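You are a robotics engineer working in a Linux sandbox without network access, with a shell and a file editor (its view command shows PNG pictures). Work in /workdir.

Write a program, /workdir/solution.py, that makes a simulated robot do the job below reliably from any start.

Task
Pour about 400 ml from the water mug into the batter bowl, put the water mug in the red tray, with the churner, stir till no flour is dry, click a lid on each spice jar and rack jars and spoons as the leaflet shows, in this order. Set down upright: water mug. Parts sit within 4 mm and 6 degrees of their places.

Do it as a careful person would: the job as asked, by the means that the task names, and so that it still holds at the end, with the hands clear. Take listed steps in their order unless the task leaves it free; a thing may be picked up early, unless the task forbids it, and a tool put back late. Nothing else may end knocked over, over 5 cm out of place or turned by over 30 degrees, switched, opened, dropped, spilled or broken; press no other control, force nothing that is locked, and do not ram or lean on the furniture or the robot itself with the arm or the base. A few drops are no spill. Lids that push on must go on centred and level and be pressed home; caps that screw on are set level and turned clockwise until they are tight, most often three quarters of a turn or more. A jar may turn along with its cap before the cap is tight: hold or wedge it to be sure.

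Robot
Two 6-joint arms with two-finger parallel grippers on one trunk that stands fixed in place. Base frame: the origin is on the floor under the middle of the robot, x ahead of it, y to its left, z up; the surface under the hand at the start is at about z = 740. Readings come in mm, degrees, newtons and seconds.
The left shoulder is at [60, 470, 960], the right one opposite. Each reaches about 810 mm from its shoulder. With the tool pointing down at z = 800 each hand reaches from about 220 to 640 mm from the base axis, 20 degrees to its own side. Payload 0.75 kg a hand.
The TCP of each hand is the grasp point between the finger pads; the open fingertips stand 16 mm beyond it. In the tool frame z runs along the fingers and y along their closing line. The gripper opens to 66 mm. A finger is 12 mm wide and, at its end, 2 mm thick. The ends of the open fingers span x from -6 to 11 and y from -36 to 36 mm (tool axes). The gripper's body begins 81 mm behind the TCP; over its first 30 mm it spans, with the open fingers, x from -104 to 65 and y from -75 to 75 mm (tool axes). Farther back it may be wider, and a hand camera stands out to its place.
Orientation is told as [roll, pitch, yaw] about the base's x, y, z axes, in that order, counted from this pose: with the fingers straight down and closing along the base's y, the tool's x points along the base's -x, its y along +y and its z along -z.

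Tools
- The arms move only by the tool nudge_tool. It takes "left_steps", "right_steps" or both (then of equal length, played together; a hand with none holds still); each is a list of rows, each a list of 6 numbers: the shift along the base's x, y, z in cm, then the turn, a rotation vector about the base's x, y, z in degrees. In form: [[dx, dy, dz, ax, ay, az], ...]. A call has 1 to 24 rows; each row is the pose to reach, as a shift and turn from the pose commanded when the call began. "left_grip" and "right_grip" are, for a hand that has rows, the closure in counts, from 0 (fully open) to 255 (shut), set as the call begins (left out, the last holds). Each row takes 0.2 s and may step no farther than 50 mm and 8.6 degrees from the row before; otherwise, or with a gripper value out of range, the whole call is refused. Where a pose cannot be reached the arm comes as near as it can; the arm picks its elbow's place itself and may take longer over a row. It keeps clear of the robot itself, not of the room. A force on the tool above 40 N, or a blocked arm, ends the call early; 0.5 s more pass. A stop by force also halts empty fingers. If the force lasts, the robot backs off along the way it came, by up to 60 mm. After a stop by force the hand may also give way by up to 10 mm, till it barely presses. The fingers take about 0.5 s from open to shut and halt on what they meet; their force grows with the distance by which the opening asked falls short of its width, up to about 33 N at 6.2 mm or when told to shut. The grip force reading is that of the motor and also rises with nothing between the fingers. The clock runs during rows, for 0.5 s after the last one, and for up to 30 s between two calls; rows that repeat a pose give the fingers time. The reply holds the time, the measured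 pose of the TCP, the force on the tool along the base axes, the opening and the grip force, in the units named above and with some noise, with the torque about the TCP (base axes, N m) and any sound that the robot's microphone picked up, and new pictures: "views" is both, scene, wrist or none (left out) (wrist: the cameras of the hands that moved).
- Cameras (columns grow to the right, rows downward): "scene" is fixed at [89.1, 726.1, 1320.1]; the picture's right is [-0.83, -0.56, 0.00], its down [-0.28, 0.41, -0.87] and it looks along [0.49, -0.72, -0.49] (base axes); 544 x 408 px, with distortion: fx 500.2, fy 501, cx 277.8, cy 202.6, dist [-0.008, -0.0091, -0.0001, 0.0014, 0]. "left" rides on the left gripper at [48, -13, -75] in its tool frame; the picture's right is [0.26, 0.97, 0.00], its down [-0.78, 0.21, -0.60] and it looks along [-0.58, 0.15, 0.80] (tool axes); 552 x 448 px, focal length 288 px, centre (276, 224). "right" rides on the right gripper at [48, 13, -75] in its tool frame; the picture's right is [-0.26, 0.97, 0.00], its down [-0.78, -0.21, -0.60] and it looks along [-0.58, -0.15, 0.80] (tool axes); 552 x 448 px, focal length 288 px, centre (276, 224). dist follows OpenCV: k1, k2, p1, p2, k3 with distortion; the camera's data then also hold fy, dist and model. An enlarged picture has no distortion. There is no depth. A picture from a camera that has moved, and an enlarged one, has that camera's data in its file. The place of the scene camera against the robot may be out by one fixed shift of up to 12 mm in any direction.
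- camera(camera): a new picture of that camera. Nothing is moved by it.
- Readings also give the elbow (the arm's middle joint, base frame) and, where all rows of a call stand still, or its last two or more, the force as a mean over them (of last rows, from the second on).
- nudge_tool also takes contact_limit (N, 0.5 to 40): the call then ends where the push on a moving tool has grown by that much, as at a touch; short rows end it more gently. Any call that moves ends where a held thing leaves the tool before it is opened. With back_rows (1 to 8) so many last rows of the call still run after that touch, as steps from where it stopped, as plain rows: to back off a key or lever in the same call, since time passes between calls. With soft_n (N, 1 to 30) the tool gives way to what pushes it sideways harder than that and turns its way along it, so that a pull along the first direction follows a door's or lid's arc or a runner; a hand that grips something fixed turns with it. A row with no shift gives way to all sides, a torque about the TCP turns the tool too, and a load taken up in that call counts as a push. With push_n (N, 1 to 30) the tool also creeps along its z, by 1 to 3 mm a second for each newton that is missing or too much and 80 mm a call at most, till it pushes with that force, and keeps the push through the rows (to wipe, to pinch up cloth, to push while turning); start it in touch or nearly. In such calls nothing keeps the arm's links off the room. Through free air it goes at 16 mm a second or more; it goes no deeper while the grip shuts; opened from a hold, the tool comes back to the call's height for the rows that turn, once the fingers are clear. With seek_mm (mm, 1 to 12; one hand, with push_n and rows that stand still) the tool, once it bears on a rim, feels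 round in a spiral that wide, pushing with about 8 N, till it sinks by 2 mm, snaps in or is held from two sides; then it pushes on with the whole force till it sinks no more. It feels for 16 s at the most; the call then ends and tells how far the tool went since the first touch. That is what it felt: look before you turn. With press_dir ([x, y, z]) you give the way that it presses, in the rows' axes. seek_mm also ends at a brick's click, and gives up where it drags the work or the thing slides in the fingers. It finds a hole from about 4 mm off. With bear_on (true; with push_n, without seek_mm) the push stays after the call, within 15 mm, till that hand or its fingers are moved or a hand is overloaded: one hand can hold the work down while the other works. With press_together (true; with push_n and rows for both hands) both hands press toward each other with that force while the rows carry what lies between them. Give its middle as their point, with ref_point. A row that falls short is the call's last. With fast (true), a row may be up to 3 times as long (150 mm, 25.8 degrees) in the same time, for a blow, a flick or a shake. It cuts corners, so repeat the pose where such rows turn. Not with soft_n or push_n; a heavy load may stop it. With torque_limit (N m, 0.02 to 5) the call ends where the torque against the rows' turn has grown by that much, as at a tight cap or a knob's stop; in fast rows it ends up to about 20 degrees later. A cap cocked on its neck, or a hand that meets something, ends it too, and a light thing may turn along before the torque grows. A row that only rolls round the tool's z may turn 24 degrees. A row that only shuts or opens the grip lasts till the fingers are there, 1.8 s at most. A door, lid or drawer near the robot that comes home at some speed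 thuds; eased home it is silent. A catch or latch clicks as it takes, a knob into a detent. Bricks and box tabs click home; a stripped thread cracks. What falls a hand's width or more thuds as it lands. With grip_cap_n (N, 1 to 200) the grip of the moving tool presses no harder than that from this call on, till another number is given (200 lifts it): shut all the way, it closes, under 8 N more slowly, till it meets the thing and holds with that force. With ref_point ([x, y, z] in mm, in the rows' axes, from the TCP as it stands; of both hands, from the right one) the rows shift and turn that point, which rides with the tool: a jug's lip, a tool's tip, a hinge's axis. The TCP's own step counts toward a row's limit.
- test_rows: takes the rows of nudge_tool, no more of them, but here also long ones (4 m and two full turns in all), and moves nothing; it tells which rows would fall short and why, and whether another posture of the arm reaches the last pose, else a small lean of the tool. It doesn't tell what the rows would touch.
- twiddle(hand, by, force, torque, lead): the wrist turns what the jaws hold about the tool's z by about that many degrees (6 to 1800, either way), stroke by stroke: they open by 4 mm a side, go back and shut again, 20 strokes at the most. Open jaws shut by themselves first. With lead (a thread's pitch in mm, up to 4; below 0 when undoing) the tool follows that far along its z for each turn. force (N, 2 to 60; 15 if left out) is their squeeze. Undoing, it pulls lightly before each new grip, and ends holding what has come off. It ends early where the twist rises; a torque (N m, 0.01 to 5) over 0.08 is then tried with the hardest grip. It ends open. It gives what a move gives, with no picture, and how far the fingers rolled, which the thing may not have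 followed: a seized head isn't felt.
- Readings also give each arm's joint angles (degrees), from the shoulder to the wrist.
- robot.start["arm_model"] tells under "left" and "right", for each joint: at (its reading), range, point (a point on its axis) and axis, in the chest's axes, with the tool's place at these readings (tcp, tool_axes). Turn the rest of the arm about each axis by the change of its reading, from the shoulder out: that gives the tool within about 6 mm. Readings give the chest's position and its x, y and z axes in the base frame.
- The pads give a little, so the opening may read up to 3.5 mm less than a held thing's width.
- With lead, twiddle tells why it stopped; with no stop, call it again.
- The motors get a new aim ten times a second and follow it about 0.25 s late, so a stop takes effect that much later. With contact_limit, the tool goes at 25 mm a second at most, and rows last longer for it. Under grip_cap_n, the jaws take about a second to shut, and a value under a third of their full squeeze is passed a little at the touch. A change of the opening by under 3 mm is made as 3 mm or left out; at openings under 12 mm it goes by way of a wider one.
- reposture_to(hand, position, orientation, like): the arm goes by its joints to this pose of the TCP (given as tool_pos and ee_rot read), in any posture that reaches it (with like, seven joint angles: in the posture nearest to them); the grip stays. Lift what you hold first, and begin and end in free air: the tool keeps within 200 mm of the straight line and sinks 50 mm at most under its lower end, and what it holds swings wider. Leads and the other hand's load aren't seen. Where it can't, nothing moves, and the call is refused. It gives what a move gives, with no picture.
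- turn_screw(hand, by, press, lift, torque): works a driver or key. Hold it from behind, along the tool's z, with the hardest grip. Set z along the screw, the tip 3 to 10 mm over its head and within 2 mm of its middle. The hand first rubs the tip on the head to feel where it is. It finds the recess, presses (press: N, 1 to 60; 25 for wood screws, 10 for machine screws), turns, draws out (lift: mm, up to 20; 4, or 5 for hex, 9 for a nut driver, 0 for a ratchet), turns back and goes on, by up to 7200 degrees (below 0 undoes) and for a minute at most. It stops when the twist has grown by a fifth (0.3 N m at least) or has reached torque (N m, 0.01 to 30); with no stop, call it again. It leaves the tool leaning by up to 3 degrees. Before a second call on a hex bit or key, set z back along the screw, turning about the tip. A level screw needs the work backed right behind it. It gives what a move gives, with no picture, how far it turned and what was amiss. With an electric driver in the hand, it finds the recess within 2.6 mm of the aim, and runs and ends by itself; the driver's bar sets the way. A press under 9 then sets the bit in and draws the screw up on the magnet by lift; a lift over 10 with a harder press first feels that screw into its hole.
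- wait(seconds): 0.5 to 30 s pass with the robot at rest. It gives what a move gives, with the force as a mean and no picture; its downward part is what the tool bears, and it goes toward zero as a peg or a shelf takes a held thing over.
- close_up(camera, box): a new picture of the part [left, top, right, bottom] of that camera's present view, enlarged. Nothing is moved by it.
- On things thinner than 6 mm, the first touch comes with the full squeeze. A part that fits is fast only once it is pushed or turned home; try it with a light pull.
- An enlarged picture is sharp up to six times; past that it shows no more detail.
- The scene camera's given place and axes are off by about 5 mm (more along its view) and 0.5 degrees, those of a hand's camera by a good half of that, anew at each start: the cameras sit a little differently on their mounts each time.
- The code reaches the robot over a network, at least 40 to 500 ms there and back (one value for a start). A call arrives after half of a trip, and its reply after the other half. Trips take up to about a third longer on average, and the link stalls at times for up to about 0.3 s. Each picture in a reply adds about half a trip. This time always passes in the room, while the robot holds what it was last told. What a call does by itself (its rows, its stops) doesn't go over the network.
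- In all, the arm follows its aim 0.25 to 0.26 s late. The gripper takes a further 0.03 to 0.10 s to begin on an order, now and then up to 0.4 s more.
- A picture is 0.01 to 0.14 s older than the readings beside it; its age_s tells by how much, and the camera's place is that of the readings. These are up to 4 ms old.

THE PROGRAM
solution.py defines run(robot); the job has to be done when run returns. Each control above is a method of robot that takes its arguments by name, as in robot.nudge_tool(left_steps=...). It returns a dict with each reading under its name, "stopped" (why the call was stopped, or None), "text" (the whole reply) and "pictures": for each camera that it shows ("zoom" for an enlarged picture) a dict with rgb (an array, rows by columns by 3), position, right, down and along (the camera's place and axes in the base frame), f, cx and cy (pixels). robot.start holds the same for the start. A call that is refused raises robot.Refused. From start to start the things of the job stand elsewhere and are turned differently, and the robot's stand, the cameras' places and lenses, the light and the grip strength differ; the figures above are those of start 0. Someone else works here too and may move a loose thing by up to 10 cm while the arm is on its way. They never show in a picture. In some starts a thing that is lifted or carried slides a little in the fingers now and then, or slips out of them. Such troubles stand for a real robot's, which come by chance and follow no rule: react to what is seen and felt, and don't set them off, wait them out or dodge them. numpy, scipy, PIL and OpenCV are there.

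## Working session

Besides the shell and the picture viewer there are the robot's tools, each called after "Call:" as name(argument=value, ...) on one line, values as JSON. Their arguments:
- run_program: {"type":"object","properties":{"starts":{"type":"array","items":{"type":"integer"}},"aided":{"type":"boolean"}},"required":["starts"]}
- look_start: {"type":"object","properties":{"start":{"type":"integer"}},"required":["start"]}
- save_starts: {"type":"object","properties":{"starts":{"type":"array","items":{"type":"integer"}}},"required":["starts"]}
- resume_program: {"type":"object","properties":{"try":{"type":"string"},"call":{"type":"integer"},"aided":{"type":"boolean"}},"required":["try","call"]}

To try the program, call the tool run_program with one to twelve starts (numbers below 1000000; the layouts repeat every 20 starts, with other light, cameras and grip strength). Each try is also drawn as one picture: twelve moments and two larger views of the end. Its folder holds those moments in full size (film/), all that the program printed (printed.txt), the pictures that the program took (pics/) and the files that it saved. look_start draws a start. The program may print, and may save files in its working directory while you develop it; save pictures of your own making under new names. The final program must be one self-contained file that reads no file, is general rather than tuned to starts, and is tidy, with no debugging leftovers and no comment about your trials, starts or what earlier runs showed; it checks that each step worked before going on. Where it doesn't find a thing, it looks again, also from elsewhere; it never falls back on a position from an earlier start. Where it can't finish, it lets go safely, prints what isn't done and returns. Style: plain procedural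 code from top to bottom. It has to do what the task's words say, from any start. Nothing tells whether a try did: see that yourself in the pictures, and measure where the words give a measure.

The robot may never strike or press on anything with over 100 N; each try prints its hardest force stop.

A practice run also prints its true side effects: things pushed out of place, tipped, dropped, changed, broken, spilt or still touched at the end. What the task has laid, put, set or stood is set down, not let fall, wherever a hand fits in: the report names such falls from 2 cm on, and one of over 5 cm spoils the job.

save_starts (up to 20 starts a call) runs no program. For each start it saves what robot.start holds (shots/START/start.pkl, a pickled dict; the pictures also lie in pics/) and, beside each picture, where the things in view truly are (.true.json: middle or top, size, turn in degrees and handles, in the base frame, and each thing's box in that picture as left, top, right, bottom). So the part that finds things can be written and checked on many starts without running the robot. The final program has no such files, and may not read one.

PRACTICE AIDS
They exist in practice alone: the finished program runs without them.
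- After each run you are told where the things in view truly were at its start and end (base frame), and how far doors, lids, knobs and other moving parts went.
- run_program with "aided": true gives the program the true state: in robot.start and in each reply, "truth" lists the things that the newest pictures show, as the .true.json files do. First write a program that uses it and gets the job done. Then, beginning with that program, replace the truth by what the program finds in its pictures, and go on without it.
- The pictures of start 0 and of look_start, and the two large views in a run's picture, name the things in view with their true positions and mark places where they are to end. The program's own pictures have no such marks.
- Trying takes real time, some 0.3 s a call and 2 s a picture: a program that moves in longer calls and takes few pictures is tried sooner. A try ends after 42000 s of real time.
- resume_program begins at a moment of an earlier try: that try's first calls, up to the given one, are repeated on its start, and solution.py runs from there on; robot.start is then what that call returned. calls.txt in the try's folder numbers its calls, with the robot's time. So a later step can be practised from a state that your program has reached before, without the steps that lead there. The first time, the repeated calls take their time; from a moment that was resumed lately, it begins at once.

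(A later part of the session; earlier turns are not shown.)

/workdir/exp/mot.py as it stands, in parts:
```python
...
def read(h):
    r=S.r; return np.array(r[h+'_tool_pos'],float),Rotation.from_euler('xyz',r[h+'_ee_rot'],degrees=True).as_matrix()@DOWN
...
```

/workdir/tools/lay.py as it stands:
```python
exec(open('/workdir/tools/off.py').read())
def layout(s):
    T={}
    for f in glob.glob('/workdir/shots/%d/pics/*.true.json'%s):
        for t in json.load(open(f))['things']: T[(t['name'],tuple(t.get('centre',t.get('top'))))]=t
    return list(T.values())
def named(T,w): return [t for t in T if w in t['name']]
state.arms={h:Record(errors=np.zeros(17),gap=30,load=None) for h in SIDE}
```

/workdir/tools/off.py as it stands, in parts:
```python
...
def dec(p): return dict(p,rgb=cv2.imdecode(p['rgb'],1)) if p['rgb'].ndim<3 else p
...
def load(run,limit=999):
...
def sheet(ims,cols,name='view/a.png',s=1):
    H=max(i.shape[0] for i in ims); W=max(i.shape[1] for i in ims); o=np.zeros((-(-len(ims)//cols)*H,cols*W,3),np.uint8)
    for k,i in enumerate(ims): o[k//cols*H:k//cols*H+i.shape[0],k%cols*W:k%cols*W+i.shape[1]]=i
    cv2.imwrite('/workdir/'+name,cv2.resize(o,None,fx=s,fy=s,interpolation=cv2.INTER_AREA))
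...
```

```bash
cd /workdir; cat parts/g_batter.py parts/h_spices.py parts/i_run.py
```

```text
# ---------------------------------------------------------------- the batter

POUR = 400.0  # ml
MUG_DEPTHS = np.arange(2.5, MUG_HEIGHT)
MUG_BORE = np.maximum(36.6 + 0.0165 * MUG_DEPTHS, 41.5 - 0.36 * (MUG_HEIGHT - MUG_DEPTHS))
FLOW_HEAD = 3.0  # how far the water stands over the lip when it has all but stopped running
PINCH_GIVE = 2.5  # how much farther the mug tips than the fingers
STIR_RADIUS = 56.0
BATTER_LEVEL, BATTER_RADIUS = 42.0, 66.0


def water_up_to(level):
    return np.pi * np.sum(MUG_BORE ** 2 * np.clip(level - MUG_DEPTHS + 0.5, 0, 1)) / 1000


def water_kept(tilt):
    """How much stays in the mug at a tilt."""
    c, s = np.cos(np.radians(tilt)), np.sin(np.radians(tilt))
    surface = np.max(MUG_DEPTHS * c - MUG_BORE * s) + FLOW_HEAD
    half_angle = np.arccos(np.clip((MUG_DEPTHS * c - surface) / s / MUG_BORE, -1, 1))
    return np.sum(MUG_BORE ** 2 * (half_angle - np.sin(2 * half_angle) / 2)) / 1000


def tilt_keeping(water):
    tilts = np.arange(100, 4.9, -0.5)
    return np.interp(water, [water_kept(tilt) for tilt in tilts], tilts)


def water_line(view, mug):
    """The height of the sharpest edge on the mug's far inner wall, and how sharp it is."""
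    levels = np.arange(4, 120, 0.5)
    outs = np.array([direction(heading(mug.origin - view.place) + angle) for angle in range(-70, 71, 4)])
    wall = mug.origin + np.interp(levels, MUG_DEPTHS, MUG_BORE)[:, None, None] * outs + levels[:, None, None] * UP
    pixels = project(view, wall)
    inward = unit(pixels - project(view, wall + UP))
    logs = np.log(view.rgb + 4)
    steps = [sample(logs, pixels + k * inward) for k in (-6, -2, 2, 6)]
    edge = steps[2] - steps[1] - (steps[1] - steps[0] + steps[3] - steps[2]) / 2
    sharpness = length(np.mean(np.clip(edge, -0.15, 0.15) * shows(view, wall)[..., None], axis=1))
    return levels[sharpness.argmax()], sharpness.max()


def water_in_mug(hand):
    """Measure the water in the standing mug, from more sides till two looks agree."""
    mug, levels = the('mug'), []
    set_gap(hand, FULL_GAP)
    for swerve, tilt in ((0, 5), (30, 6), (-30, 6), (0, 14), (20, 20), (-20, 20), (0, 28)):
        q = eye_pose(hand, mug.origin + 120 * UP, 175, azimuth_to(hand, mug.origin) + swerve, tilt)
        if strain(q) == np.inf or path_clearance(hand, [q]) < 15:
            continue
        travel(hand, q)
        view = take_view(hand)
        if not measure(view, mug):
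            if levels:
                continue
            lose(mug)
        level, _ = water_line(enlarge(view, mug.origin + 100 * UP, 55), mug)
        agreeing = [other for other in levels if abs(other - level) < 4]
        if agreeing:
            return water_up_to(np.mean(agreeing + [level]))
        levels.append(level)
    raise Trouble('the water in the mug could not be measured')


def pour_pose(stance, tilt):
    """The mug's pose while pouring. Its foot stays over the bowl as long as water could run down its wall."""
    bowl = the('bowl').origin
    way = azimuth_to(stance.hand, bowl) - 85 * stance.hold.side
    ahead = np.interp(tilt, [0, 25, 35, 45, 55, 65, 80], [-50, 0, 12, 17, 5, -20, -30])
    angle = np.radians(max(tilt, 1))
    height = max(92 + min((ahead + 98) / np.tan(angle), MUG_HEIGHT * np.cos(angle)), 118)
    frame = rot_z(way) @ rot_y(tilt)
    return at(bowl + ahead * direction(way), height) - frame @ [MUG_RIM, 0, MUG_HEIGHT], frame @ stance.hold.lip.T


def pour_strain(stance, last_tilt):
    """How awkward the pour is with this hold."""
    hand, hold = stance.hand, stance.hold
    poses = [pour_pose(stance, tilt) for tilt in np.linspace(0, last_tilt, 14)]
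    path = np.array(joint_path(hand, [(origin + axes @ hold.point, axes @ hold.axes) for origin, axes in poses], np.zeros(6)))
    if not all(map(within_limits, path)) or abs(np.diff(path, axis=0)).max() > 30 or abs(path[:, 3]).max() > 130:
        return np.inf
    points = np.concatenate(arm_points(hand, path, 5) + tuple(origin + bulk_points(the('mug')) @ axes.T for origin, axes in poses))
    if clearance(points, known_things(the('mug'), the('bowl'))) < 10:
        return np.inf
    return max(0, 45 - path[:, 2].min()) / 7 + max(0, 20 - abs(path[:, 4]).min()) / 5


def tray_site():
    tray = the('tray')
    return make_site(tray.origin + TRAY_FLOOR * UP, None, tray)


def tip_mug(stance, water):
    """Tip the mug over the bowl till what is still to be poured has run out, and right it again."""
    hand = stance.hand
    first = max(tilt_keeping(water) - 12, 2)
    last = tilt_keeping(water - POUR + state.poured) - PINCH_GIVE

    def tip(tilts):
        follow(hand, joint_path(hand, [carry_pose(hand, *pour_pose(stance, tilt)) for tilt in tilts], state.arms[hand].q))

    tip(np.arange(0, first, 2))
    state.poured = POUR
    tip(np.arange(first, last, 1.6))
    tip([last] * 5)
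    tip([last] * 4)
    tip(np.linspace(last, 0, 24)[1:])


def pour():
    mug, bowl = the('mug'), the('bowl')
    need(mug, bowl, the('tray'))
    hand = min(SIDE, key=lambda hand: apart(SHOULDER[hand], mug.origin))
    water = water_in_mug(hand)
    state.water = state.water or water
    state.poured = state.water - water
    if state.poured > POUR - 30 or water < 10:
        return
    choices = []
    for stance in stances_at(mug, site_of(mug), HOLDS['mug']):
        swerve = wrap(forward(work_pose(stance)[1]) - azimuth_to(stance.hand, mug.origin))
        if abs(swerve) < 45:
            put = best_stance(stance.hand, mug, stance.hold, tray_site())
            cost = stance.cost + stance.hold.cost + abs(swerve) / 10 + pour_strain(stance, 88)
            choices.append((cost + (put.cost if put else 20), stance))
    cost, stance = min(choices, key=lambda choice: choice[0], default=(np.inf, None))
    if cost == np.inf:
        raise Trouble('no hold of the mug reaches over the bowl')
    hand = stance.hand
    pick_up(mug, stance)
    inspect(hand, bowl, *carry_pose(hand, *pour_pose(stance, 0)))
    travel(hand, joints_for(hand, *carry_pose(hand, *pour_pose(stance, 0))))
    check_load(hand)
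    tip_mug(stance, water)
    mug_to_tray()
    state.poured = state.water - water_in_mug(hand)
    if state.poured < POUR - 30 and state.water - state.poured > 10:
        raise Trouble('only %d ml have been poured' % state.poured)


def mug_to_tray():
    mug, tray = the('mug'), the('tray')
    need(tray)
    hand = next((hand for hand, arm in state.arms.items() if arm.load is mug), None)
    if hand:
        put = best_stance(hand, mug, state.arms[hand].pick.hold, tray_site())
        if not put:
            raise Trouble('this hold of the mug does not reach the tray')
    else:
        need(mug)
        if apart(mug.origin, tray.origin) < 10:
            return
        put = fetch(mug, tray_site())
    inspect(put.hand, tray, *work_pose(put))
    put.site = tray_site()
    set_down(put)
    inspect(put.hand, mug, *work_pose(put))
    if apart(mug.origin, tray.origin) > 10:
        raise Trouble('the mug is off the middle of the tray')


def stir_poses(hand, places):
    """Tool poses that put the upright churner's tip at these places, each as radius, angle and height in the bowl."""
    bowl = the('bowl').origin
    axes = rot_z(azimuth_to(hand, bowl) + 180) @ rot_y(90)
    return [carry_pose(hand, at(bowl + radius * direction(angle), height) - axes @ [114, 0, SHAFT_HEIGHT], axes)
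            for radius, angle, height in places]


def swirl(hand):
    """Stir outward from the middle, so that the head passes through all the floating flour."""
    turns = np.arange(0, 12, 1 / 14)
    radii = np.interp(turns, [0, 0.5, 5, 10, 12], [0, 12, 40, STIR_RADIUS, STIR_RADIUS])
    places = [(0, 0, 80), (0, 0, 50)] + list(zip(radii, 360 * turns, np.interp(radii, [45, 56], [28, 33]))) \
        + [(35, 0, 36), (10, 0, 45), (0, 0, 70)]
    follow(hand, joint_path(hand, stir_poses(hand, places), state.arms[hand].q), in_touch=True)
    follow(hand, joint_path(hand, stir_poses(hand, [(0, 0, 70)] * 8 + [(0, 0, 90), (0, 0, 110)]), state.arms[hand].q))


def dry_flour(hand):
    """The share of the batter's surface that is still white."""
    bowl = the('bowl')
    set_gap(hand, FULL_GAP)
    spots = np.stack(np.meshgrid(*[np.arange(-BATTER_RADIUS, BATTER_RADIUS)] * 2, [BATTER_LEVEL]), -1)[:, :, 0]
    inside, shares = length(spots[..., :2]) < BATTER_RADIUS, []
    for swerve in (-20, 20):
        poses = [eye_pose(hand, at(bowl.origin, 45), 270, azimuth_to(hand, bowl.origin) + swerve, tilt) for tilt in range(0, 40, 6)]
        travel(hand, min(poses, key=lambda q: strain(q) + abs(q[1] + q[2] + q[4] - 180) / 10))
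        view = take_view(hand)
        if not measure(view, bowl):
            lose(bowl)
        view = enlarge(view, at(bowl.origin, BATTER_LEVEL), 85)
        colours = sample(view.colour, project(view, bowl.origin + spots))
        white = (colours[..., 1] > -0.13) & (colours[..., 2] > 0.25) & inside & shows(view, bowl.origin + spots)
        shares.append(cv2.morphologyEx(white.astype(np.uint8), cv2.MORPH_OPEN, np.ones((3, 3))).sum() / inside.sum())
    return min(shares)


def stir():
    churner, bowl = the('churner'), the('bowl')
    need(churner, bowl)
    picks = stances_at(churner, site_of(churner), HOLDS['churner'])
    picks = [pick for pick in picks if apart(SHOULDER[pick.hand], bowl.origin) < 745]
    if not picks:
        raise Trouble('no hand reaches both the churner and the bowl')
    hand = picks[0].hand
    pick_up(churner, picks[0])
    inspect(hand, bowl, at(bowl.origin, 60), tool_axes(azimuth_to(hand, bowl.origin), 42))
    travel(hand, joints_for(hand, *stir_poses(hand, [(0, 0, 110)])[0]))
    check_load(hand)
    swirl(hand)
    put_aside(hand)
    inspect(hand, churner, *work_pose(picks[0]))
    share = dry_flour(hand)
    if share > 0.01:
        raise Trouble('dry flour still covers %d%% of the batter' % round(100 * share))


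# ---------------------------------------------------------------- the spices

LID_SEAT = CAPPED_HEIGHT - LID_HEIGHT
RACK_REACH = 730.0  # the farthest from the shoulder that a jar can be put in a hole with ease
RACK_SHIFT, RACK_TURN = 41.0, 8.0  # the most that the rack may be drawn out of its place


def press(hand, forces, snaps):
    """Press down harder and harder till a snap is heard. True if it was."""
    rest = state.arms[hand].aim_q
    for force in forces:
        if state.snaps == snaps:
            bear_down(hand, force, rest)
    bear_down(hand, 0, rest)
    return state.snaps > snaps


def press_lid(jar):
    """Press a lid that rests on its jar home with the tips of the shut fingers. True if it snapped."""
    stances = stances_at(jar, site_of(jar), HOLDS['capped'])
    if not stances:
        raise Trouble('no hand reaches the %s jar' % jar.name)
    hand, (point, axes) = stances[0].hand, work_pose(stances[0])
    inspect(hand, jar, point, axes)
    tip = np.array([6.0 if axes[2, 2] > -0.999 else 0.0, 0, 16])
    point, snaps = jar.origin + CAPPED_HEIGHT * UP - axes @ tip, state.snaps
    set_gap(hand, 0)
    travel(hand, joints_for(hand, point + 30 * UP, axes))
    slide(hand, point + 6 * UP, axes, 0.6)
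    settle(hand, point + 6 * UP, axes, 1.0, 2.0, tip)
    for height in (3, 0, -1.5):
        step_to(hand, point + height * UP, axes, in_touch=True)
    snapped = press(hand, (12, 20, 27, 33), snaps)
    slide(hand, point + 40 * UP, axes)
    return snapped


def choose_lid(goal):
    """The leftmost lid that can be brought to a jar, as the jars are closed from the left."""
    for lid in sorted(things_of('lid'), key=lambda lid: -lid.origin[1]):
        if lid.status == 'known' and plan_route(lid, goal, RESTAGE_COST)[0]:
            return lid
    raise Trouble('no lid can be brought to the jar')


def close_jar(jar):
    need(jar)
    if jar.kind == 'jar':
        goal = make_site(jar.origin + LID_SEAT * UP, None, jar)
        lid = choose_lid(goal)
        put = fetch(lid, goal)
        inspect(put.hand, jar, *work_pose(put))
        check_load(put.hand, (3, 1, 1.5, 0, 2, 0))
        snaps = state.snaps
        insert(put, jar.origin + LID_SEAT * UP, 10.5)
        jar.snapped = press(put.hand, (7, 13, 18), snaps)
        jar.origin, jar.kind = at(held_pose(put.hand)[0], 0), 'capped'
        let_go(put)
        lid.status = 'used'
        loosen(jar, 3, 5)
    if not jar.snapped:
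        jar.snapped = press_lid(jar)
    if not jar.snapped:
        raise Trouble('the lid of the %s jar has not snapped on' % jar.name)


def rack_site(place, yaw=None):
    rack = the('rack')
    return make_site(to_world(rack, np.r_[place, RACK_FLOOR]), yaw, rack)


def farthest_hole(rack):
    return max((to_world(rack, np.r_[hole, 0]) for hole in HOLES.values()), key=lambda hole: apart(hole, SHOULDER['right']))


def move_away(thing):
    """Put a thing that is in the way on a free site."""
    picks = stances_at(thing, site_of(thing), HOLDS[thing.kind])
    moves = [best_move(thing, picks[:10], site) for site in free_sites(thing, ['right'])[:15]]
    _, pick, put = min(moves, key=lambda move: move[0], default=(0, None, None))
    if not pick:
        raise Trouble('the %s cannot be moved out of the way' % thing.name)
    pick_up(thing, pick)
    set_down(put)


def draw_rack_near():
    """If a hole is too far off, slide the rack a little toward the right arm, held by the wall between two holes."""
    rack = the('rack')
    need(rack)
    excess = apart(farthest_hole(rack), SHOULDER['right']) - RACK_REACH
    if excess < 8 or apart(rack.origin, rack.home.origin) > RACK_SHIFT - 8:
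        return
    toward = direction(azimuth_to('right', farthest_hole(rack)) + 180)
    shift = rack.origin + excess * toward - rack.home.origin
    origin = rack.home.origin + shift * min(1, RACK_SHIFT / length(shift))
    goals = [posed(rack, origin, rot_z(angle) @ rack.axes) for angle in np.linspace(0, RACK_TURN, 9)]
    goal = min(goals, key=lambda goal: max(apart(farthest_hole(goal), SHOULDER['right']), RACK_REACH + 1))
    for thing in known_things(rack):
        if thing.kind in ('capped', 'spoon') and thing.support is not rack \
                and side_distance(goal, to_world(thing, bulk_points(thing))).min() < 10:
            move_away(thing)
    _, pick, put = best_move(rack, stances_at(rack, site_of(rack), HOLDS['rack']), make_site(goal.origin, yaw_of(goal)))
    if not pick:
        raise Trouble('no hand can take hold of the rack')
    grip(rack, pick)
    try:
        slide(pick.hand, *carry_pose(pick.hand, goal.origin, goal.axes), speed=0.25, in_touch=True)
    finally:
        let_go(put)
    loosen(rack, 10, 10)
    inspect(pick.hand, rack, *work_pose(put))


def rack_jar(jar):
    rack = the('rack')
    need(jar, rack)
    if jar.kind != 'capped' or not jar.snapped:
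        raise Trouble('the %s jar is not closed' % jar.name)
    if jar.support is rack and apart(jar.origin, rack_site(HOLES[jar.name]).origin) < 5:
        return
    put = fetch(jar, rack_site(HOLES[jar.name]))
    inspect(put.hand, rack, *work_pose(put))
    check_load(put.hand, (3, 1, 1.5, 0, 2, 0))
    put.site = rack_site(HOLES[jar.name])
    height = insert(put, put.site.origin, RACK_TOP - RACK_FLOOR)
    if height > 7:
        raise Trouble('the %s jar sticks in its hole' % jar.name)
    let_go(put, 54)
    inspect(put.hand, jar, *work_pose(put))
    if apart(jar.origin, put.site.origin) > 5:
        raise Trouble('the %s jar does not stand in its hole' % jar.name)


def slot_site(slot):
    return rack_site(slot, yaw_of(the('rack')) - 90)


def lies_in(spoon, slot):
    goal = slot_site(slot)
    return spoon.support is the('rack') and apart(spoon.origin, goal.origin) < 2.3 and abs(wrap(yaw_of(spoon) - goal.yaw)) < 3.5


def rack_spoon(spoon, slot):
    rack = the('rack')
    need(spoon, rack)
    if lies_in(spoon, slot):
        return
    put = fetch(spoon, slot_site(slot))
    inspect(put.hand, rack, *work_pose(put))
    check_load(put.hand, (3, 2, 2, 6, 4, 4))
    put.site = slot_site(slot)
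    put.yaw = put.site.yaw
    set_down(put)
    inspect(put.hand, spoon, *work_pose(put))
    if not lies_in(spoon, slot):
        raise Trouble('%s is off the middle of its slot' % spoon.name)


# ------------------------------------------------------------------ the job

def need(*things):
    for thing in things:
        if thing.status != 'known':
            raise Trouble('the %s has not been found' % thing.name)


def recover():
    """After trouble: back off, find what is lost and empty the hands."""
    for hand, arm in state.arms.items():
        if arm.load and not holding(hand):
            arm.load.origin = at(held_pose(hand)[0], 0)
            arm.load.status, arm.load = 'lost', None
        point, axes = tool_pose(hand)
        if point[2] < TABLE + 180:
            if not arm.load and arm.gap < 10:
                set_gap(hand, 25)
            swing(hand, raised(hand, arm.q, point[2] - TABLE + 45), 0.5)
        if arm.load and arm.load.kind in ('mug', 'churner'):
            put_aside(hand)
    find_lost()
    for hand, arm in state.arms.items():
        if arm.load:
            put_aside(hand)


def attempt(what, tries, step, *things):
    """Work at a step till it holds. True if it does."""
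    for _ in range(tries):
        try:
            if state.troubled:
                recover()
                state.troubled = False
            step(*things)
            return True
        except Trouble as trouble:
            print('While trying to %s: %s.' % (what, trouble))
            state.troubled = True
    state.undone.append(what)
    return False


def withdraw():
    for hand in SIDE:
        park(hand)


def run(robot):
    state.leaflet, state.water, state.poured, state.troubled, state.undone = None, None, 0.0, False, []
    start_arms(robot)
    list_things()
    if attempt('find the things', 2, survey):
        if attempt('pour the water', 5, pour):
            attempt('put the mug in the tray', 4, mug_to_tray)
        attempt('stir the batter', 5, stir)
        jars = [the(name) for name in SPICES]
        for jar in sorted(jars, key=lambda jar: -jar.origin[1]):
            attempt('close the %s jar' % jar.name, 5, close_jar, jar)
        attempt('draw the rack near', 4, draw_rack_near)
        for jar in jars:
            attempt('rack the %s jar' % jar.name, 5, rack_jar, jar)
        for spoon, slot in zip(sorted(things_of('spoon'), key=lambda spoon: spoon.origin[0]), SLOTS):
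            attempt('rack %s' % spoon.name, 6, rack_spoon, spoon, slot)
    attempt('take the hands away', 3, withdraw)
    print('Not done: %s.' % '; '.join(state.undone) if state.undone else 'All done.')
```

```bash
cd /workdir; cat parts/dbg.py exp/dry.py tools/off.py tools/log.sh tools/mk.sh; python3 tools/lay.py | head -50
```

```text
# ---- development harness
import pickle, time, traceback, os, sys
np.set_printoptions(precision=1, suppress=True, linewidth=200)
LOG = []
DBG = open('dbg.txt', 'w', buffering=1) if os.getcwd().startswith('/workdir/runs') else sys.stdout
def D(*a): print('[%d]' % getattr(getattr(state, 'robot', None), 'n', 0), *['%.1f' % x if isinstance(x, (float, np.floating)) else x for x in a], file=DBG)
class Proxy:
    def __init__(s, r, n=0): s._r = r; s.start = r.start; s.Refused = r.Refused; s.n = n; s.truth = []; s.last = None; s.t = 0
    def __getattr__(s, name):
        f = getattr(s._r, name)
        def g(**k):
            try: r = f(**k)
            except s.Refused as e: s.n += 1; D('REFUSED', name, str(e)[:200]); LOG.append((name, k, None)); raise
            s.n += 1; d = dict(r); s.t = r.get('t', s.t)
            if 'left_tool_pos' in r: s.last = r
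            if r.get('truth') and d.get('pictures'): s.truth = r['truth']
            if d.get('pictures'):
                d['pictures'] = {c: dict(p, rgb=cv2.imencode('.png', np.ascontiguousarray(p['rgb']))[1]) for c, p in d['pictures'].items()}
            extra = [l for l in r['text'].split('\n') if not l.startswith(('t:', 'left_', 'right_', 'chest', 'picture', 'truth', 'left joints', 'right joints', 'stops so far')) and l.strip()]
            if extra and name != 'camera' and name != 'close_up': D('TEXT', ' / '.join(extra)[:300])
            LOG.append((name, k, d)); return r
        return g
def dump(): pickle.dump((dict(state.robot.start), LOG), open('log.pkl', 'wb'))
def checkpoint(tag):
    d = {k: v for k, v in vars(state).items() if k not in ('robot',)}
    pickle.dump((state.robot.n, d), open('ck_%d.pkl' % state.robot.n, 'wb'))
def restore(robot, path):
    n, d = pickle.load(open('/workdir/runs/' + path + '.pkl', 'rb')); vars(state).update(d); state.robot = Proxy(robot, n)
def F(h): return np.array(state.robot.last[h + '_wrist_force'])
def S(s): return '%s tilt%d sw%d c%.1f r%d' % (s.hand[0], np.degrees(np.arccos(-s.hold.axes[2, 2])) + .5, wrap(forward(work_pose(s)[1]) - azimuth_to(s.hand, s.site.origin)), s.cost, apart(s.site.origin, SHOULDER[s.hand]))
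def TR(thing):
    w = {'capped': thing.name, 'jar': thing.name}.get(thing.kind, thing.kind); T = [t for t in state.robot.truth if w in t['name'] and 'centre' in t]
    if not T: return ''
    t = min(T, key=lambda t: apart(t['centre'], thing.origin)); return 'TRUE %s yaw %s tilt %s z %s' % (t['centre'], t['yaw'], t.get('tilt'), t.get('foot_top_z'))
def hook(name, before=None, after=None):
    f = globals()[name]
    def g(*a, **k):
        pre = before(*a, **k) if before else None
        r = f(*a, **k)
        if after: after(pre, r, *a, **k)
        return r
    globals()[name] = g
def rel(s, o): p, a = held_pose(s.hand); return np.r_[(p - o) @ rot_z(s.yaw), np.degrees(a[:2, 2] @ rot_z(s.yaw)[:2, :2])]
_sight = sight
def sight(view, thing, spread, reaches=(8, 4, 2.5)):
    fit = _sight(view, thing, spread, reaches)
    if reaches[0] > 8: D('  sight', thing.name, fit and 'match %.2f shown %.2f' % (fit.match, fit.shown), fit and to_local(thing, fit.origin), fit and turn_vector(thing.axes.T @ fit.axes), 'd', length(view.place - thing.origin))
    return fit
hook('match_rim', None, lambda p, r, v, o, *a: D('  rim', r[0], r[1] - o))
hook('water_line', None, lambda p, r, v, m: D('  level', r[0], '%.3f' % r[1], water_up_to(r[0])))
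hook('grip', lambda t, s: D('GRIP', t.name, S(s)), lambda p, r, t, s: D('  gap', state.arms[s.hand].gap, 'off', state.arms[s.hand].grasp.origin + s.hold.axes.T @ s.hold.point, F(s.hand)))
hook('hover', lambda s, o, h: D('PUT', state.arms[s.hand].load.name, S(s)))
hook('lower', lambda s, o, a, b: rel(s, o), lambda p, r, s, o, a, b: D('  lower', a, b, p, '->', rel(s, o), F(s.hand)))
hook('bear_down', None, lambda p, r, h, f, rest: D('  bear', f, tool_pose(h)[0][2] - TABLE, F(h), state.arms[h].gap))
hook('dry_flour', None, lambda p, r, h: D('  dry %.4f' % r))
hook('find_in', None, lambda p, r, v: D('FIND', len(v), [(t.name, t.status) for t in state.things if t.status in ('lost', 'missing')]))
hook('inspect', None, lambda p, r, h, t, *a: D('  seen', t.name, t.origin[:2], yaw_of(t), TR(t)))
hook('survey', None, lambda p, r: D('SURVEY', [(t.name, t.status) for t in state.things if t.status != 'known'], [a.errors[:6] for a in state.arms.values()]))
hook('attempt', lambda w, *a: (checkpoint(w), D('=====', w, 'sim', state.robot.t, 'cpu', time.process_time())))
_print = print
def print(*a, **k):
    if 'file' in k: return _print(*a, **k)
    D('!!!', *a)
    if a[0].startswith(('Not', 'All')): _print(*a)
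_run = run
def run(robot):
    try: main(robot)
    except Exception: D(traceback.format_exc()[-1200:]); _print('CRASH')
    D('END sim', state.robot.t, 'cpu', time.process_time()); dump()
def main(robot): _run(Proxy(robot))
# dry variant: no water leaves the mug, the churner stays above the flour
SWITCH = open('/workdir/dev_switch').read()
_water_in_mug = water_in_mug
def tip_mug(stance, water):
    hand = stance.hand; D('tip', water, tilt_keeping(water), tilt_keeping(water - POUR), joints_for(hand, *carry_pose(hand, *pour_pose(stance, 0))), rel(stance, pour_pose(stance, 0)[0]))
    take_view(hand); D(TR(the('mug'))); state.fake = 400
def water_in_mug(hand): return state.water - state.fake if hasattr(state, 'fake') else _water_in_mug(hand)
def swirl(hand):
    follow(hand, joint_path(hand, stir_poses(hand, [(56, a, 110) for a in np.arange(0, 720, 360 / 14)]), state.arms[hand].q), in_touch=True)
_dry = dry_flour
def dry_flour(hand): _dry(hand); return 0
# offline helpers: exec this, then load(run)
import pickle,json,sys,glob,time
for _f in sorted(glob.glob('/workdir/parts/[a-c]_*.py'))+sorted(glob.glob('/workdir/parts/d_*.py')): exec(compile(open(_f).read(),_f,'exec'))
np.set_printoptions(precision=2, suppress=True, linewidth=200)
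def dec(p): return dict(p,rgb=cv2.imdecode(p['rgb'],1)) if p['rgb'].ndim<3 else p
class Fake:
    def __init__(s,st): s.start=st
    def reposture_to(s,**k): return s.start
def load(run,limit=999):
    st,log=pickle.load(open(f'/workdir/runs/{run}/log.pkl','rb')); start_arms(Fake(st)); state.views=[]; state.things=[]; state.table_colour={}
    truth={}
    for t in st.get('truth',[]): truth[(t['name'],tuple(t.get('centre',t.get('top'))))]=t
    for n,k,r in log:
        if 'left_tool_pos' in r: take_readings(r)
        for t in r.get('truth',[]): truth[(t['name'],tuple(t.get('centre',t.get('top'))))]=t
        if n=='camera' and k['camera']!='scene' and len(state.views)<limit: state.views.append(make_view(k['camera'],dec(r['pictures'][k['camera']])))
    state.log=log
    return list(truth.values())
def show(v,items=(),up=1,mask=False):
    im=np.clip(v.rgb,0,255); im=255*(im/255)**.8
    if mask: im=im+(1-v.free)[...,None]*[0,0,90]
    im=cv2.resize(np.clip(im,0,255).astype(np.uint8)[...,::-1],None,fx=up,fy=up,interpolation=cv2.INTER_CUBIC)
    for u,col,r in items:
        for x in u:
            if np.abs(x).max()<5000: cv2.circle(im,(int((x[0]*up-.5)*8),int((x[1]*up-.5)*8)),int(r*8),col,-1,cv2.LINE_AA,3)
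    return im
def sheet(ims,cols,name='view/a.png',s=1):
    H=max(i.shape[0] for i in ims); W=max(i.shape[1] for i in ims); o=np.zeros((-(-len(ims)//cols)*H,cols*W,3),np.uint8)
    for k,i in enumerate(ims): o[k//cols*H:k//cols*H+i.shape[0],k%cols*W:k%cols*W+i.shape[1]]=i
    cv2.imwrite('/workdir/'+name,cv2.resize(o,None,fx=s,fy=s,interpolation=cv2.INTER_AREA))
def ck(path):
    n,d=pickle.load(open('/workdir/runs/'+path+'.pkl','rb')); vars(state).update(d); return n
def logviews(run,calls=None,first=0):
    st,log=pickle.load(open(f'/workdir/runs/{run}/log.pkl','rb')); V={}
    for i,(n,k,r) in enumerate(log):
        if 'left_tool_pos' in r: take_readings(r)
        if calls is None or first+i+1 in calls:
            for h,p in (r.get('pictures') or {}).items():
                if h in SIDE: V[first+i+1]=make_view(h,dec(p))
    return V
def over(v,t,f=None,**k):
    it=[(project(v,to_world(t,np.concatenate([p[1] for p in outline(t,to_local(t,v.place))]))),(255,0,0),1)]
    return show(v,it+([(f.edges,(0,0,255),1)] if f else []),**k)
#!/bin/bash
# log.sh RUN from to
grep -av 'TEXT stops so far: [0-9]*, the hardest at [0-9]* N$' /workdir/runs/$1/dbg.txt | awk -F'[][]' -v a=$2 -v b=$3 '$2>=a && $2<=b' | sed 's/  */ /g; s/\[ /[/g; s/ \]/]/g' | cut -c1-${4:-170}
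#!/bin/bash
cd /workdir; cat parts/[a-z]_*.py parts/dbg.py "$@" > solution.py; python -c "import solution"
```

```bash
cd /workdir; tools/log.sh 018_start21 560 900 150 | head -150
```

```text
[564] gap 18.1 off [-0.1 0.1 -0.1] [-6.1 -2.1 2.3]
[566] sight spoon 2 match 0.79 shown 0.32 [2.5 1.3 4.] [2.1 -1.5 0.7] d 117.3
[569] sight rack match 0.82 shown 0.65 [-0.2 0.1 -0.] [0. 0. 0.1] d 278.6
[569] seen rack [626.7 -248.7] -90.8 TRUE [629.0, -243.0, 754.0] yaw -91.0 tilt 0 z [740.0, 768.0]
[570] sight spoon 2 match 0.83 shown 0.27 [-3.4 -0.5 1.6] [2.5 2.1 -1.5] d 112.8
[570] PUT spoon 2 r tilt0 sw-15 c0.0 r584
[582] lower 9 -2 [0.4 -0.3 14.1 -0.2 -0.] -> [-0.4 0.6 1.9 0.2 0.] [-10.7 -3.2 6.8]
[586] sight spoon 2 match 1.00 shown 0.86 [-3.8 -3.8 2.6] [-0. 0. -5.1] d 209.1
[586] seen spoon 2 [631.4 -320.4] 174.0 TRUE [632.0, -315.0, 772.0] yaw 174.0 tilt 1 z [753.0, 790.0]
[586] !!! While trying to rack spoon 2: spoon 2 is off the middle of its slot.
[586] ===== rack spoon 1 sim 1144.7 cpu 52.8
[587] GRIP spoon 1 r tilt0 sw88 c0.6 r508
[591] sight spoon 1 match 1.00 shown 1.00 [1.9 -0.1 -0.1] [0. 0. -0.6] d 204.1
[591] seen spoon 1 [566.6 -511.8] -96.2 TRUE [570.0, -506.0, 758.0] yaw -96.0 tilt 1 z [739.0, 776.0]
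[595] sight spoon 1 match 1.00 shown 0.82 [-0.2 -0.3 -0.1] [-0. -0. 0.3] d 148.4
[599] gap 18.2 off [1.5 -0. 0.4] [-6.9 0.5 1.3]
[601] sight spoon 1 match 0.93 shown 0.32 [0. -0.2 0.7] [-1. -0.5 -0.5] d 117.3
[604] sight rack match 0.84 shown 0.66 [-0.4 -0.1 -0.] [0. 0. 0.1] d 275.7
[604] seen rack [626.6 -248.7] -90.8 TRUE [629.0, -243.0, 754.0] yaw -91.0 tilt 0 z [740.0, 768.0]
[605] sight spoon 1 match 0.69 shown 0.30 [1.1 -0.3 3.2] [3.9 -2.6 1.7] d 116.4
[605] PUT spoon 1 r tilt0 sw-10 c1.2 r572
[612] lower 9 -2 [0.4 0.4 13.2 -0.2 -0.1] -> [-1.8 -0.4 6.8 0.4 0.2] [-10.7 -1.7 8.4]
[616] sight spoon 1 match 1.00 shown 1.00 [-3.6 -0. 2.5] [0. 0. -2.2] d 208.0
[616] seen spoon 1 [631.7 -376.5] 176.7 TRUE [633.0, -371.0, 772.0] yaw 176.0 tilt 1 z [753.0, 790.0]
[616] !!! While trying to rack spoon 1: spoon 1 is off the middle of its slot.
[617] GRIP spoon 1 r tilt0 sw-12 c0.0 r579
[620] sight spoon 1 match 1.00 shown 0.91 [1.3 -0.2 2.7] [0. 0. 0.1] d 204.4
[620] seen spoon 1 [631.5 -376.4] 176.9 TRUE [633.0, -371.0, 772.0] yaw 176.0 tilt 1 z [753.0, 790.0]
[623] sight spoon 1 match 0.97 shown 0.82 [1.6 0.2 3.1] [-0. 0. -0.] d 147.2
[625] gap 17.7 off [-0.8 0.1 -0.9] [2.5 0.1 6.3]
[627] sight spoon 1 match 0.64 shown 0.32 [4.5 1. 1.1] [0.3 -4. -0.4] d 117.0
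[629] sight rack match 0.76 shown 0.64 [-0.4 0.2 -0.4] [-0. -0. 0.2] d 273.7
[629] seen rack [626.8 -248.5] -90.7 TRUE [629.0, -243.0, 754.0] yaw -91.0 tilt 0 z [740.0, 768.0]
[630] sight spoon 1 match 0.86 shown 0.32 [0.2 -3. 2.1] [5.6 -0.8 4.2] d 114.1
[630] PUT spoon 1 r tilt0 sw-10 c1.3 r572
[640] lower 9 -2 [-0.2 -0.7 13.2 0.1 -0.1] -> [-0.2 -1.5 0.5 0.1 0.1] [-9. -1.2 3.8]
[644] sight spoon 1 match 1.00 shown 0.89 [-9.1 -1.8 2.9] [-0. 0. -10.1] d 195.9
[644] seen spoon 1 [635.6 -373.3] 169.6 TRUE [637.0, -368.0, 772.0] yaw 169.0 tilt 1 z [753.0, 790.0]
[644] !!! While trying to rack spoon 1: spoon 1 is off the middle of its slot.
[645] GRIP spoon 1 r tilt0 sw-19 c0.1 r583
[649] sight spoon 1 match 1.00 shown 0.86 [1. 0.2 2.6] [0. 0. 0.] d 206.2
[649] seen spoon 1 [635.4 -373.5] 169.8 TRUE [637.0, -368.0, 772.0] yaw 169.0 tilt 1 z [753.0, 790.0]
[652] sight spoon 1 match 1.00 shown 0.86 [1.3 -0.3 3.] [0. 0. 0.2] d 147.6
[656] gap 17.7 off [-0.8 0.1 -0.5] [-11.8 -1.6 0.9]
[658] sight spoon 1 match 0.86 shown 0.32 [1.6 0.6 3.6] [1.7 -1.4 -0.4] d 117.4
[661] sight rack match 0.78 shown 0.64 [-0.4 0.1 -0.5] [-0. -0. 0.2] d 274.1
[661] seen rack [626.9 -248.5] -90.6 TRUE [629.0, -243.0, 754.0] yaw -91.0 tilt 0 z [740.0, 768.0]
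[662] sight spoon 1 match 0.67 shown 0.27 [0.3 -0.3 2.1] [1.8 -0.6 1.] d 113.1
[662] PUT spoon 1 r tilt0 sw-10 c1.4 r573
[670] lower 9 -2 [0.5 0.3 12.9 -0.2 0.] -> [-0.6 -0.7 3.2 0. -0.] [-7.4 -0.3 8.2]
[675] sight spoon 1 match 0.97 shown 0.80 [-5.6 -4.5 2.6] [-0. 0. -9.] d 207.0
[675] seen spoon 1 [633.1 -371.] 170.8 TRUE [634.0, -366.0, 772.0] yaw 171.0 tilt 1 z [753.0, 790.0]
[675] !!! While trying to rack spoon 1: spoon 1 is off the middle of its slot.
[676] GRIP spoon 1 r tilt0 sw-19 c0.3 r581
[679] sight spoon 1 match 1.00 shown 0.91 [1.5 0.5 2.5] [-0. 0. 0.2] d 203.4
[679] seen spoon 1 [632.5 -371.4] 171.1 TRUE [634.0, -366.0, 772.0] yaw 171.0 tilt 1 z [753.0, 790.0]
[683] sight spoon 1 match 0.97 shown 0.86 [1.1 -0.1 3.] [0. 0. 0.1] d 147.4
[685] gap 16.9 off [-0.8 -0.3 -0.7] [6.6 2.9 6.4]
[687] sight spoon 1 match 0.83 shown 0.27 [0.7 1.5 4.] [3.1 -0.3 -0.6] d 117.2
[689] sight rack match 0.77 shown 0.67 [-0.4 0.1 -0.3] [-0. 0. 0.1] d 276.1
[689] seen rack [627. -248.5] -90.7 TRUE [629.0, -243.0, 754.0] yaw -91.0 tilt 0 z [740.0, 768.0]
[690] sight spoon 1 match 0.18 shown 0.25 [3. -0.1 3.3] [2. -7.8 0.6] d 113.5
[690] PUT spoon 1 r tilt0 sw-10 c1.4 r573
[698] lower 9 -2 [-0.1 -0.2 12.5 0.1 -0.] -> [-1.7 -1.6 2.1 0.2 0.2] [3. 0.3 6.3]
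[702] sight spoon 1 match 1.00 shown 0.84 [-4.4 3.6 2.7] [0. 0. 6.6] d 197.5
[702] seen spoon 1 [632.3 -378.6] -173.7 TRUE [634.0, -372.0, 772.0] yaw -174.0 tilt 1 z [753.0, 790.0]
[702] !!! While trying to rack spoon 1: spoon 1 is off the middle of its slot.
[703] GRIP spoon 1 r tilt0 sw-2 c0.0 r579
[706] sight spoon 1 match 1.00 shown 0.86 [0.5 -0.7 2.5] [0. 0. -0.3] d 207.5
[706] seen spoon 1 [632.8 -377.8] -173.9 TRUE [634.0, -372.0, 772.0] yaw -174.0 tilt 1 z [753.0, 790.0]
[709] sight spoon 1 match 0.95 shown 0.86 [1.7 0. 3.] [0. 0. 0.1] d 147.3
[711] gap 17.9 off [-0.7 0.1 -0.5] [-1.7 -0.3 3.]
[713] sight spoon 1 match 0.71 shown 0.32 [5.7 1. 0.8] [0.2 -4.8 -1.2] d 117.3
[715] sight rack match 0.83 shown 0.65 [0.1 -0.2 0.1] [0. 0. 0.] d 277.2
[715] seen rack [626.6 -248.8] -90.8 TRUE [629.0, -243.0, 754.0] yaw -91.0 tilt 0 z [740.0, 768.0]
[716] sight spoon 1 match 0.86 shown 0.32 [-3.3 0.1 3.1] [1.5 4.4 1.] d 113.5
[716] PUT spoon 1 r tilt0 sw-10 c1.5 r572
[725] lower 9 -2 [-0.4 -0.6 14.9 0.1 0.1] -> [-0.3 0.2 1.9 0.1 0.1] [-1.1 -0.3 10.9]
[729] sight spoon 1 match 1.00 shown 1.00 [-3.6 -0.2 2.6] [0. 0. 0.6] d 208.1
[729] seen spoon 1 [630.1 -377.2] 179.5 TRUE [631.0, -371.0, 772.0] yaw 179.0 tilt 1 z [753.0, 790.0]
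[729] !!! While trying to rack spoon 1: spoon 1 is off the middle of its slot.
[730] GRIP spoon 1 r tilt0 sw-9 c0.0 r577
[733] sight spoon 1 match 1.00 shown 0.91 [1.3 -0.4 2.7] [0. 0. -0.1] d 205.0
[733] seen spoon 1 [629.9 -376.9] 179.5 TRUE [631.0, -371.0, 772.0] yaw 179.0 tilt 1 z [753.0, 790.0]
[736] sight spoon 1 match 0.95 shown 0.91 [1.5 -0. 2.9] [-0. 0. 0.1] d 147.2
[739] gap 16.0 off [-0.6 -0. -0.3] [-1.8 0.5 2.5]
[741] sight spoon 1 match 0.83 shown 0.27 [2.1 1. 0.2] [0. -4.3 -3.6] d 117.3
[743] sight rack match 0.85 shown 0.67 [-0. 0.1 0.1] [0. 0. 0.] d 277.9
[743] seen rack [626.7 -248.9] -90.8 TRUE [629.0, -243.0, 754.0] yaw -91.0 tilt 0 z [740.0, 768.0]
[744] sight spoon 1 match 0.82 shown 0.25 [0.2 -1.5 3.7] [3.3 0.5 3.1] d 116.5
[744] PUT spoon 1 r tilt0 sw-10 c1.3 r572
[751] lower 9 -2 [0.7 0.7 13.7 -0.3 0.] -> [-0.3 -1.1 1.7 0. 0.1] [-5.1 -0.6 7.6]
[755] sight spoon 1 match 1.00 shown 0.89 [-5.3 -4. 2.7] [-0. 0. -6.4] d 208.3
[755] seen spoon 1 [632. -372.] 172.8 TRUE [633.0, -366.0, 772.0] yaw 173.0 tilt 1 z [753.0, 790.0]
[755] !!! While trying to rack spoon 1: spoon 1 is off the middle of its slot.
[755] ===== take the hands away sim 1455.4 cpu 58.5
[760] !!! Not done: pour the water; stir the batter; close the chilli jar; close the turmeric jar; close the coriander jar; rack the turmeric jar; rac
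[760] END sim 1467.3 cpu 58.5
```

```bash
cd /workdir; tools/log.sh 018_start20 300 400 150 | head -90; cat tools/lay.py; cat tools/replay.py
```

```text
[304] rim 5.2 [0. 2. 0.]
[305] dry 0.4695
[305] ===== close the turmeric jar sim 552.0 cpu 45.6
[305] GRIP lid 6 l tilt35 sw0 c0.0 r390
[309] sight lid 6 match 0.93 shown 1.00 [2. -0.6 -0.1] [-0. 0. 0.] d 183.2
[309] seen lid 6 [385.2 249.3] -1.4 TRUE [376.0, 252.0, 747.0] yaw 15.0 tilt 0 z [740.0, 755.0]
[313] sight lid 6 match 0.93 shown 1.00 [-1.3 -1.5 0.2] [-0. -0. 0.] d 137.8
[319] gap 46.9 off [2.4 -0. -0.6] [-1.8 0.3 3.4]
[324] sight turmeric match 1.00 shown 1.00 [-0.5 -0.5 -0.2] [0. -0. -0.] d 220.7
[324] seen turmeric [463.7 -84.1] -4.9 TRUE [459.0, -82.0, 769.0] yaw -33.0 tilt 0 z [740.0, 798.0]
[324] PUT lid 6 l tilt35 sw0 c0.0 r686
[329] lower 11.5 1.5 [-0.5 0. 14.8 0.1 -0.1] -> [3.7 -4.6 15.7 -1.2 1.5] [-0.9 1.8 1.5]
[334] lower 11.5 1.5 [0.1 0.2 15.2 -0.1 0.1] -> [2.6 -2.9 9.9 -0.9 1.8] [-6.6 9.3 3.8]
[343] lower 11.5 1.5 [0.5 0.2 16.6 -0.2 0.2] -> [2.1 -0.7 8.3 -0.7 1.6] [-1. 0.5 7.9]
[352] lower 11.5 1.5 [0.3 -0.1 17.4 -0. 0.] -> [1. 0.1 7.4 -0.3 -0.3] [-3.4 3.7 6.6]
[359] lower 11.5 1.5 [0.1 -0.3 15.4 -0.1 0.2] -> [2.4 0.7 7.8 -0.7 -0.8] [0.5 0.6 8.2]
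[368] lower 11.5 1.5 [1.1 -0.2 15.6 -0. 0.1] -> [1.9 -1.4 9.7 -0.6 0.1] [-1.6 1.7 7.7]
[373] lower 11.5 1.5 [-0.2 -0.6 14.4 0.1 -0.] -> [3.6 0.3 11.3 -1.2 -0.1] [1.5 -3.4 4.5]
[381] lower 11.5 1.5 [-0.5 -0.3 13.9 0.3 0.1] -> [0.3 0.1 2.2 -0.2 0.] [1.5 -2.2 1.9]
[383] lower -1.5 -2 [0.3 0.1 2.2 -0.2 0.] -> [2.5 0.2 0.8 -0.7 0.] [4.6 -6.2 6.7]
[384] bear 7 66.0 [-4.8 4.4 11.3] 46.9
[385] bear 13 65.9 [0. 0.4 16.4] 46.9
[386] TEXT heard: snap / stops so far: 1, the hardest at 43 N
[386] bear 18 64.5 [-1. 1.6 19.8] 46.7
[387] bear 0 63.8 [-6.1 8.3 2.5] 46.7
[389] ===== close the salt jar sim 651.3 cpu 46.3
[389] GRIP lid 4 r tilt20 sw0 c0.0 r630
[397] sight lid 4 match 0.90 shown 1.00 [0.2 0.8 0.2] [0. -0. -0.] d 186.0
[397] seen lid 4 [352.7 88.8] 5.6 TRUE [347.0, 90.0, 747.0] yaw 167.0 tilt 0 z [740.0, 755.0]
[399] sight lid 4 match 0.93 shown 1.00 [-0.2 -0.1 0.8] [0. -0. -0.] d 137.9
[399] sight lid 4 match 0.93 shown 1.00 [-0.2 -0.1 0.8] [0. -0. -0.] d 137.9
exec(open('/workdir/tools/off.py').read())
def layout(s):
    T={}
    for f in glob.glob('/workdir/shots/%d/pics/*.true.json'%s):
        for t in json.load(open(f))['things']: T[(t['name'],tuple(t.get('centre',t.get('top'))))]=t
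    return list(T.values())
def named(T,w): return [t for t in T if w in t['name']]
state.arms={h:Record(errors=np.zeros(17),gap=30,load=None) for h in SIDE}
# replay(run, src=None, stop=None): runs a try's solution.py (or src) on its logged replies; returns the module namespace
import pickle,sys,os,cv2,numpy as np
class End(BaseException): pass
def replay(run,src=None,stop=None,quiet=True):
    st,log=pickle.load(open(f'/workdir/runs/{run}/log.pkl','rb')); os.makedirs('/tmp/replay',exist_ok=True); os.chdir('/tmp/replay')
    G={'__name__':'sol'}; src=src or f'/workdir/runs/{run}/solution.py'; exec(compile(open(src).read(),src,'exec'),G)
    if quiet: G['DBG']=open('/tmp/replay/dbg.txt','w',buffering=1)
    G['dump']=lambda:None
    class R:
        start=st; Refused=type('Refused',(Exception,),{}); i=0
        def __getattr__(s,name):
            def g(**k):
                G['last_args']=k
                if s.i>=len(log) or (stop and G['state'].robot.n>=stop) or log[s.i][0]!=name: raise End()
                r=dict(log[s.i][2]); s.i+=1
                if r.get('pictures'): r['pictures']={c:dict(p,rgb=cv2.imdecode(p['rgb'],1)) for c,p in r['pictures'].items()}
                return r
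            return g
    try: G['run'](R())
    except End as e:
        tb=e.__traceback__; G['frames']={}
        while tb: G['frames'][tb.tb_frame.f_code.co_name]=tb.tb_frame.f_locals; tb=tb.tb_next
    os.chdir('/workdir'); return G
```

```bash
cd /workdir; cat > tools/full.py <<'E'
# offline helpers with all parts
exec(open('/workdir/tools/off.py').read())
for _f in sorted(glob.glob('/workdir/parts/[e-z]_*.py')): exec(compile(open(_f).read(),_f,'exec'))
def pics(run,calls,first=0):
    st,log=pickle.load(open(f'/workdir/runs/{run}/log.pkl','rb'))
    return [list(dec(p)['rgb'][...,::-1] for p in log[c-1-first][2]['pictures'].values())[0] for c in calls]
E
python3 - <<'E'
exec(open('/workdir/tools/full.py').read())
ims=pics('018_start21',[658,662,687,690,713,716])
sheet([(255*(i/255)**.8).astype(np.uint8) for i in ims],3)
E
```

```text
(no output)
```

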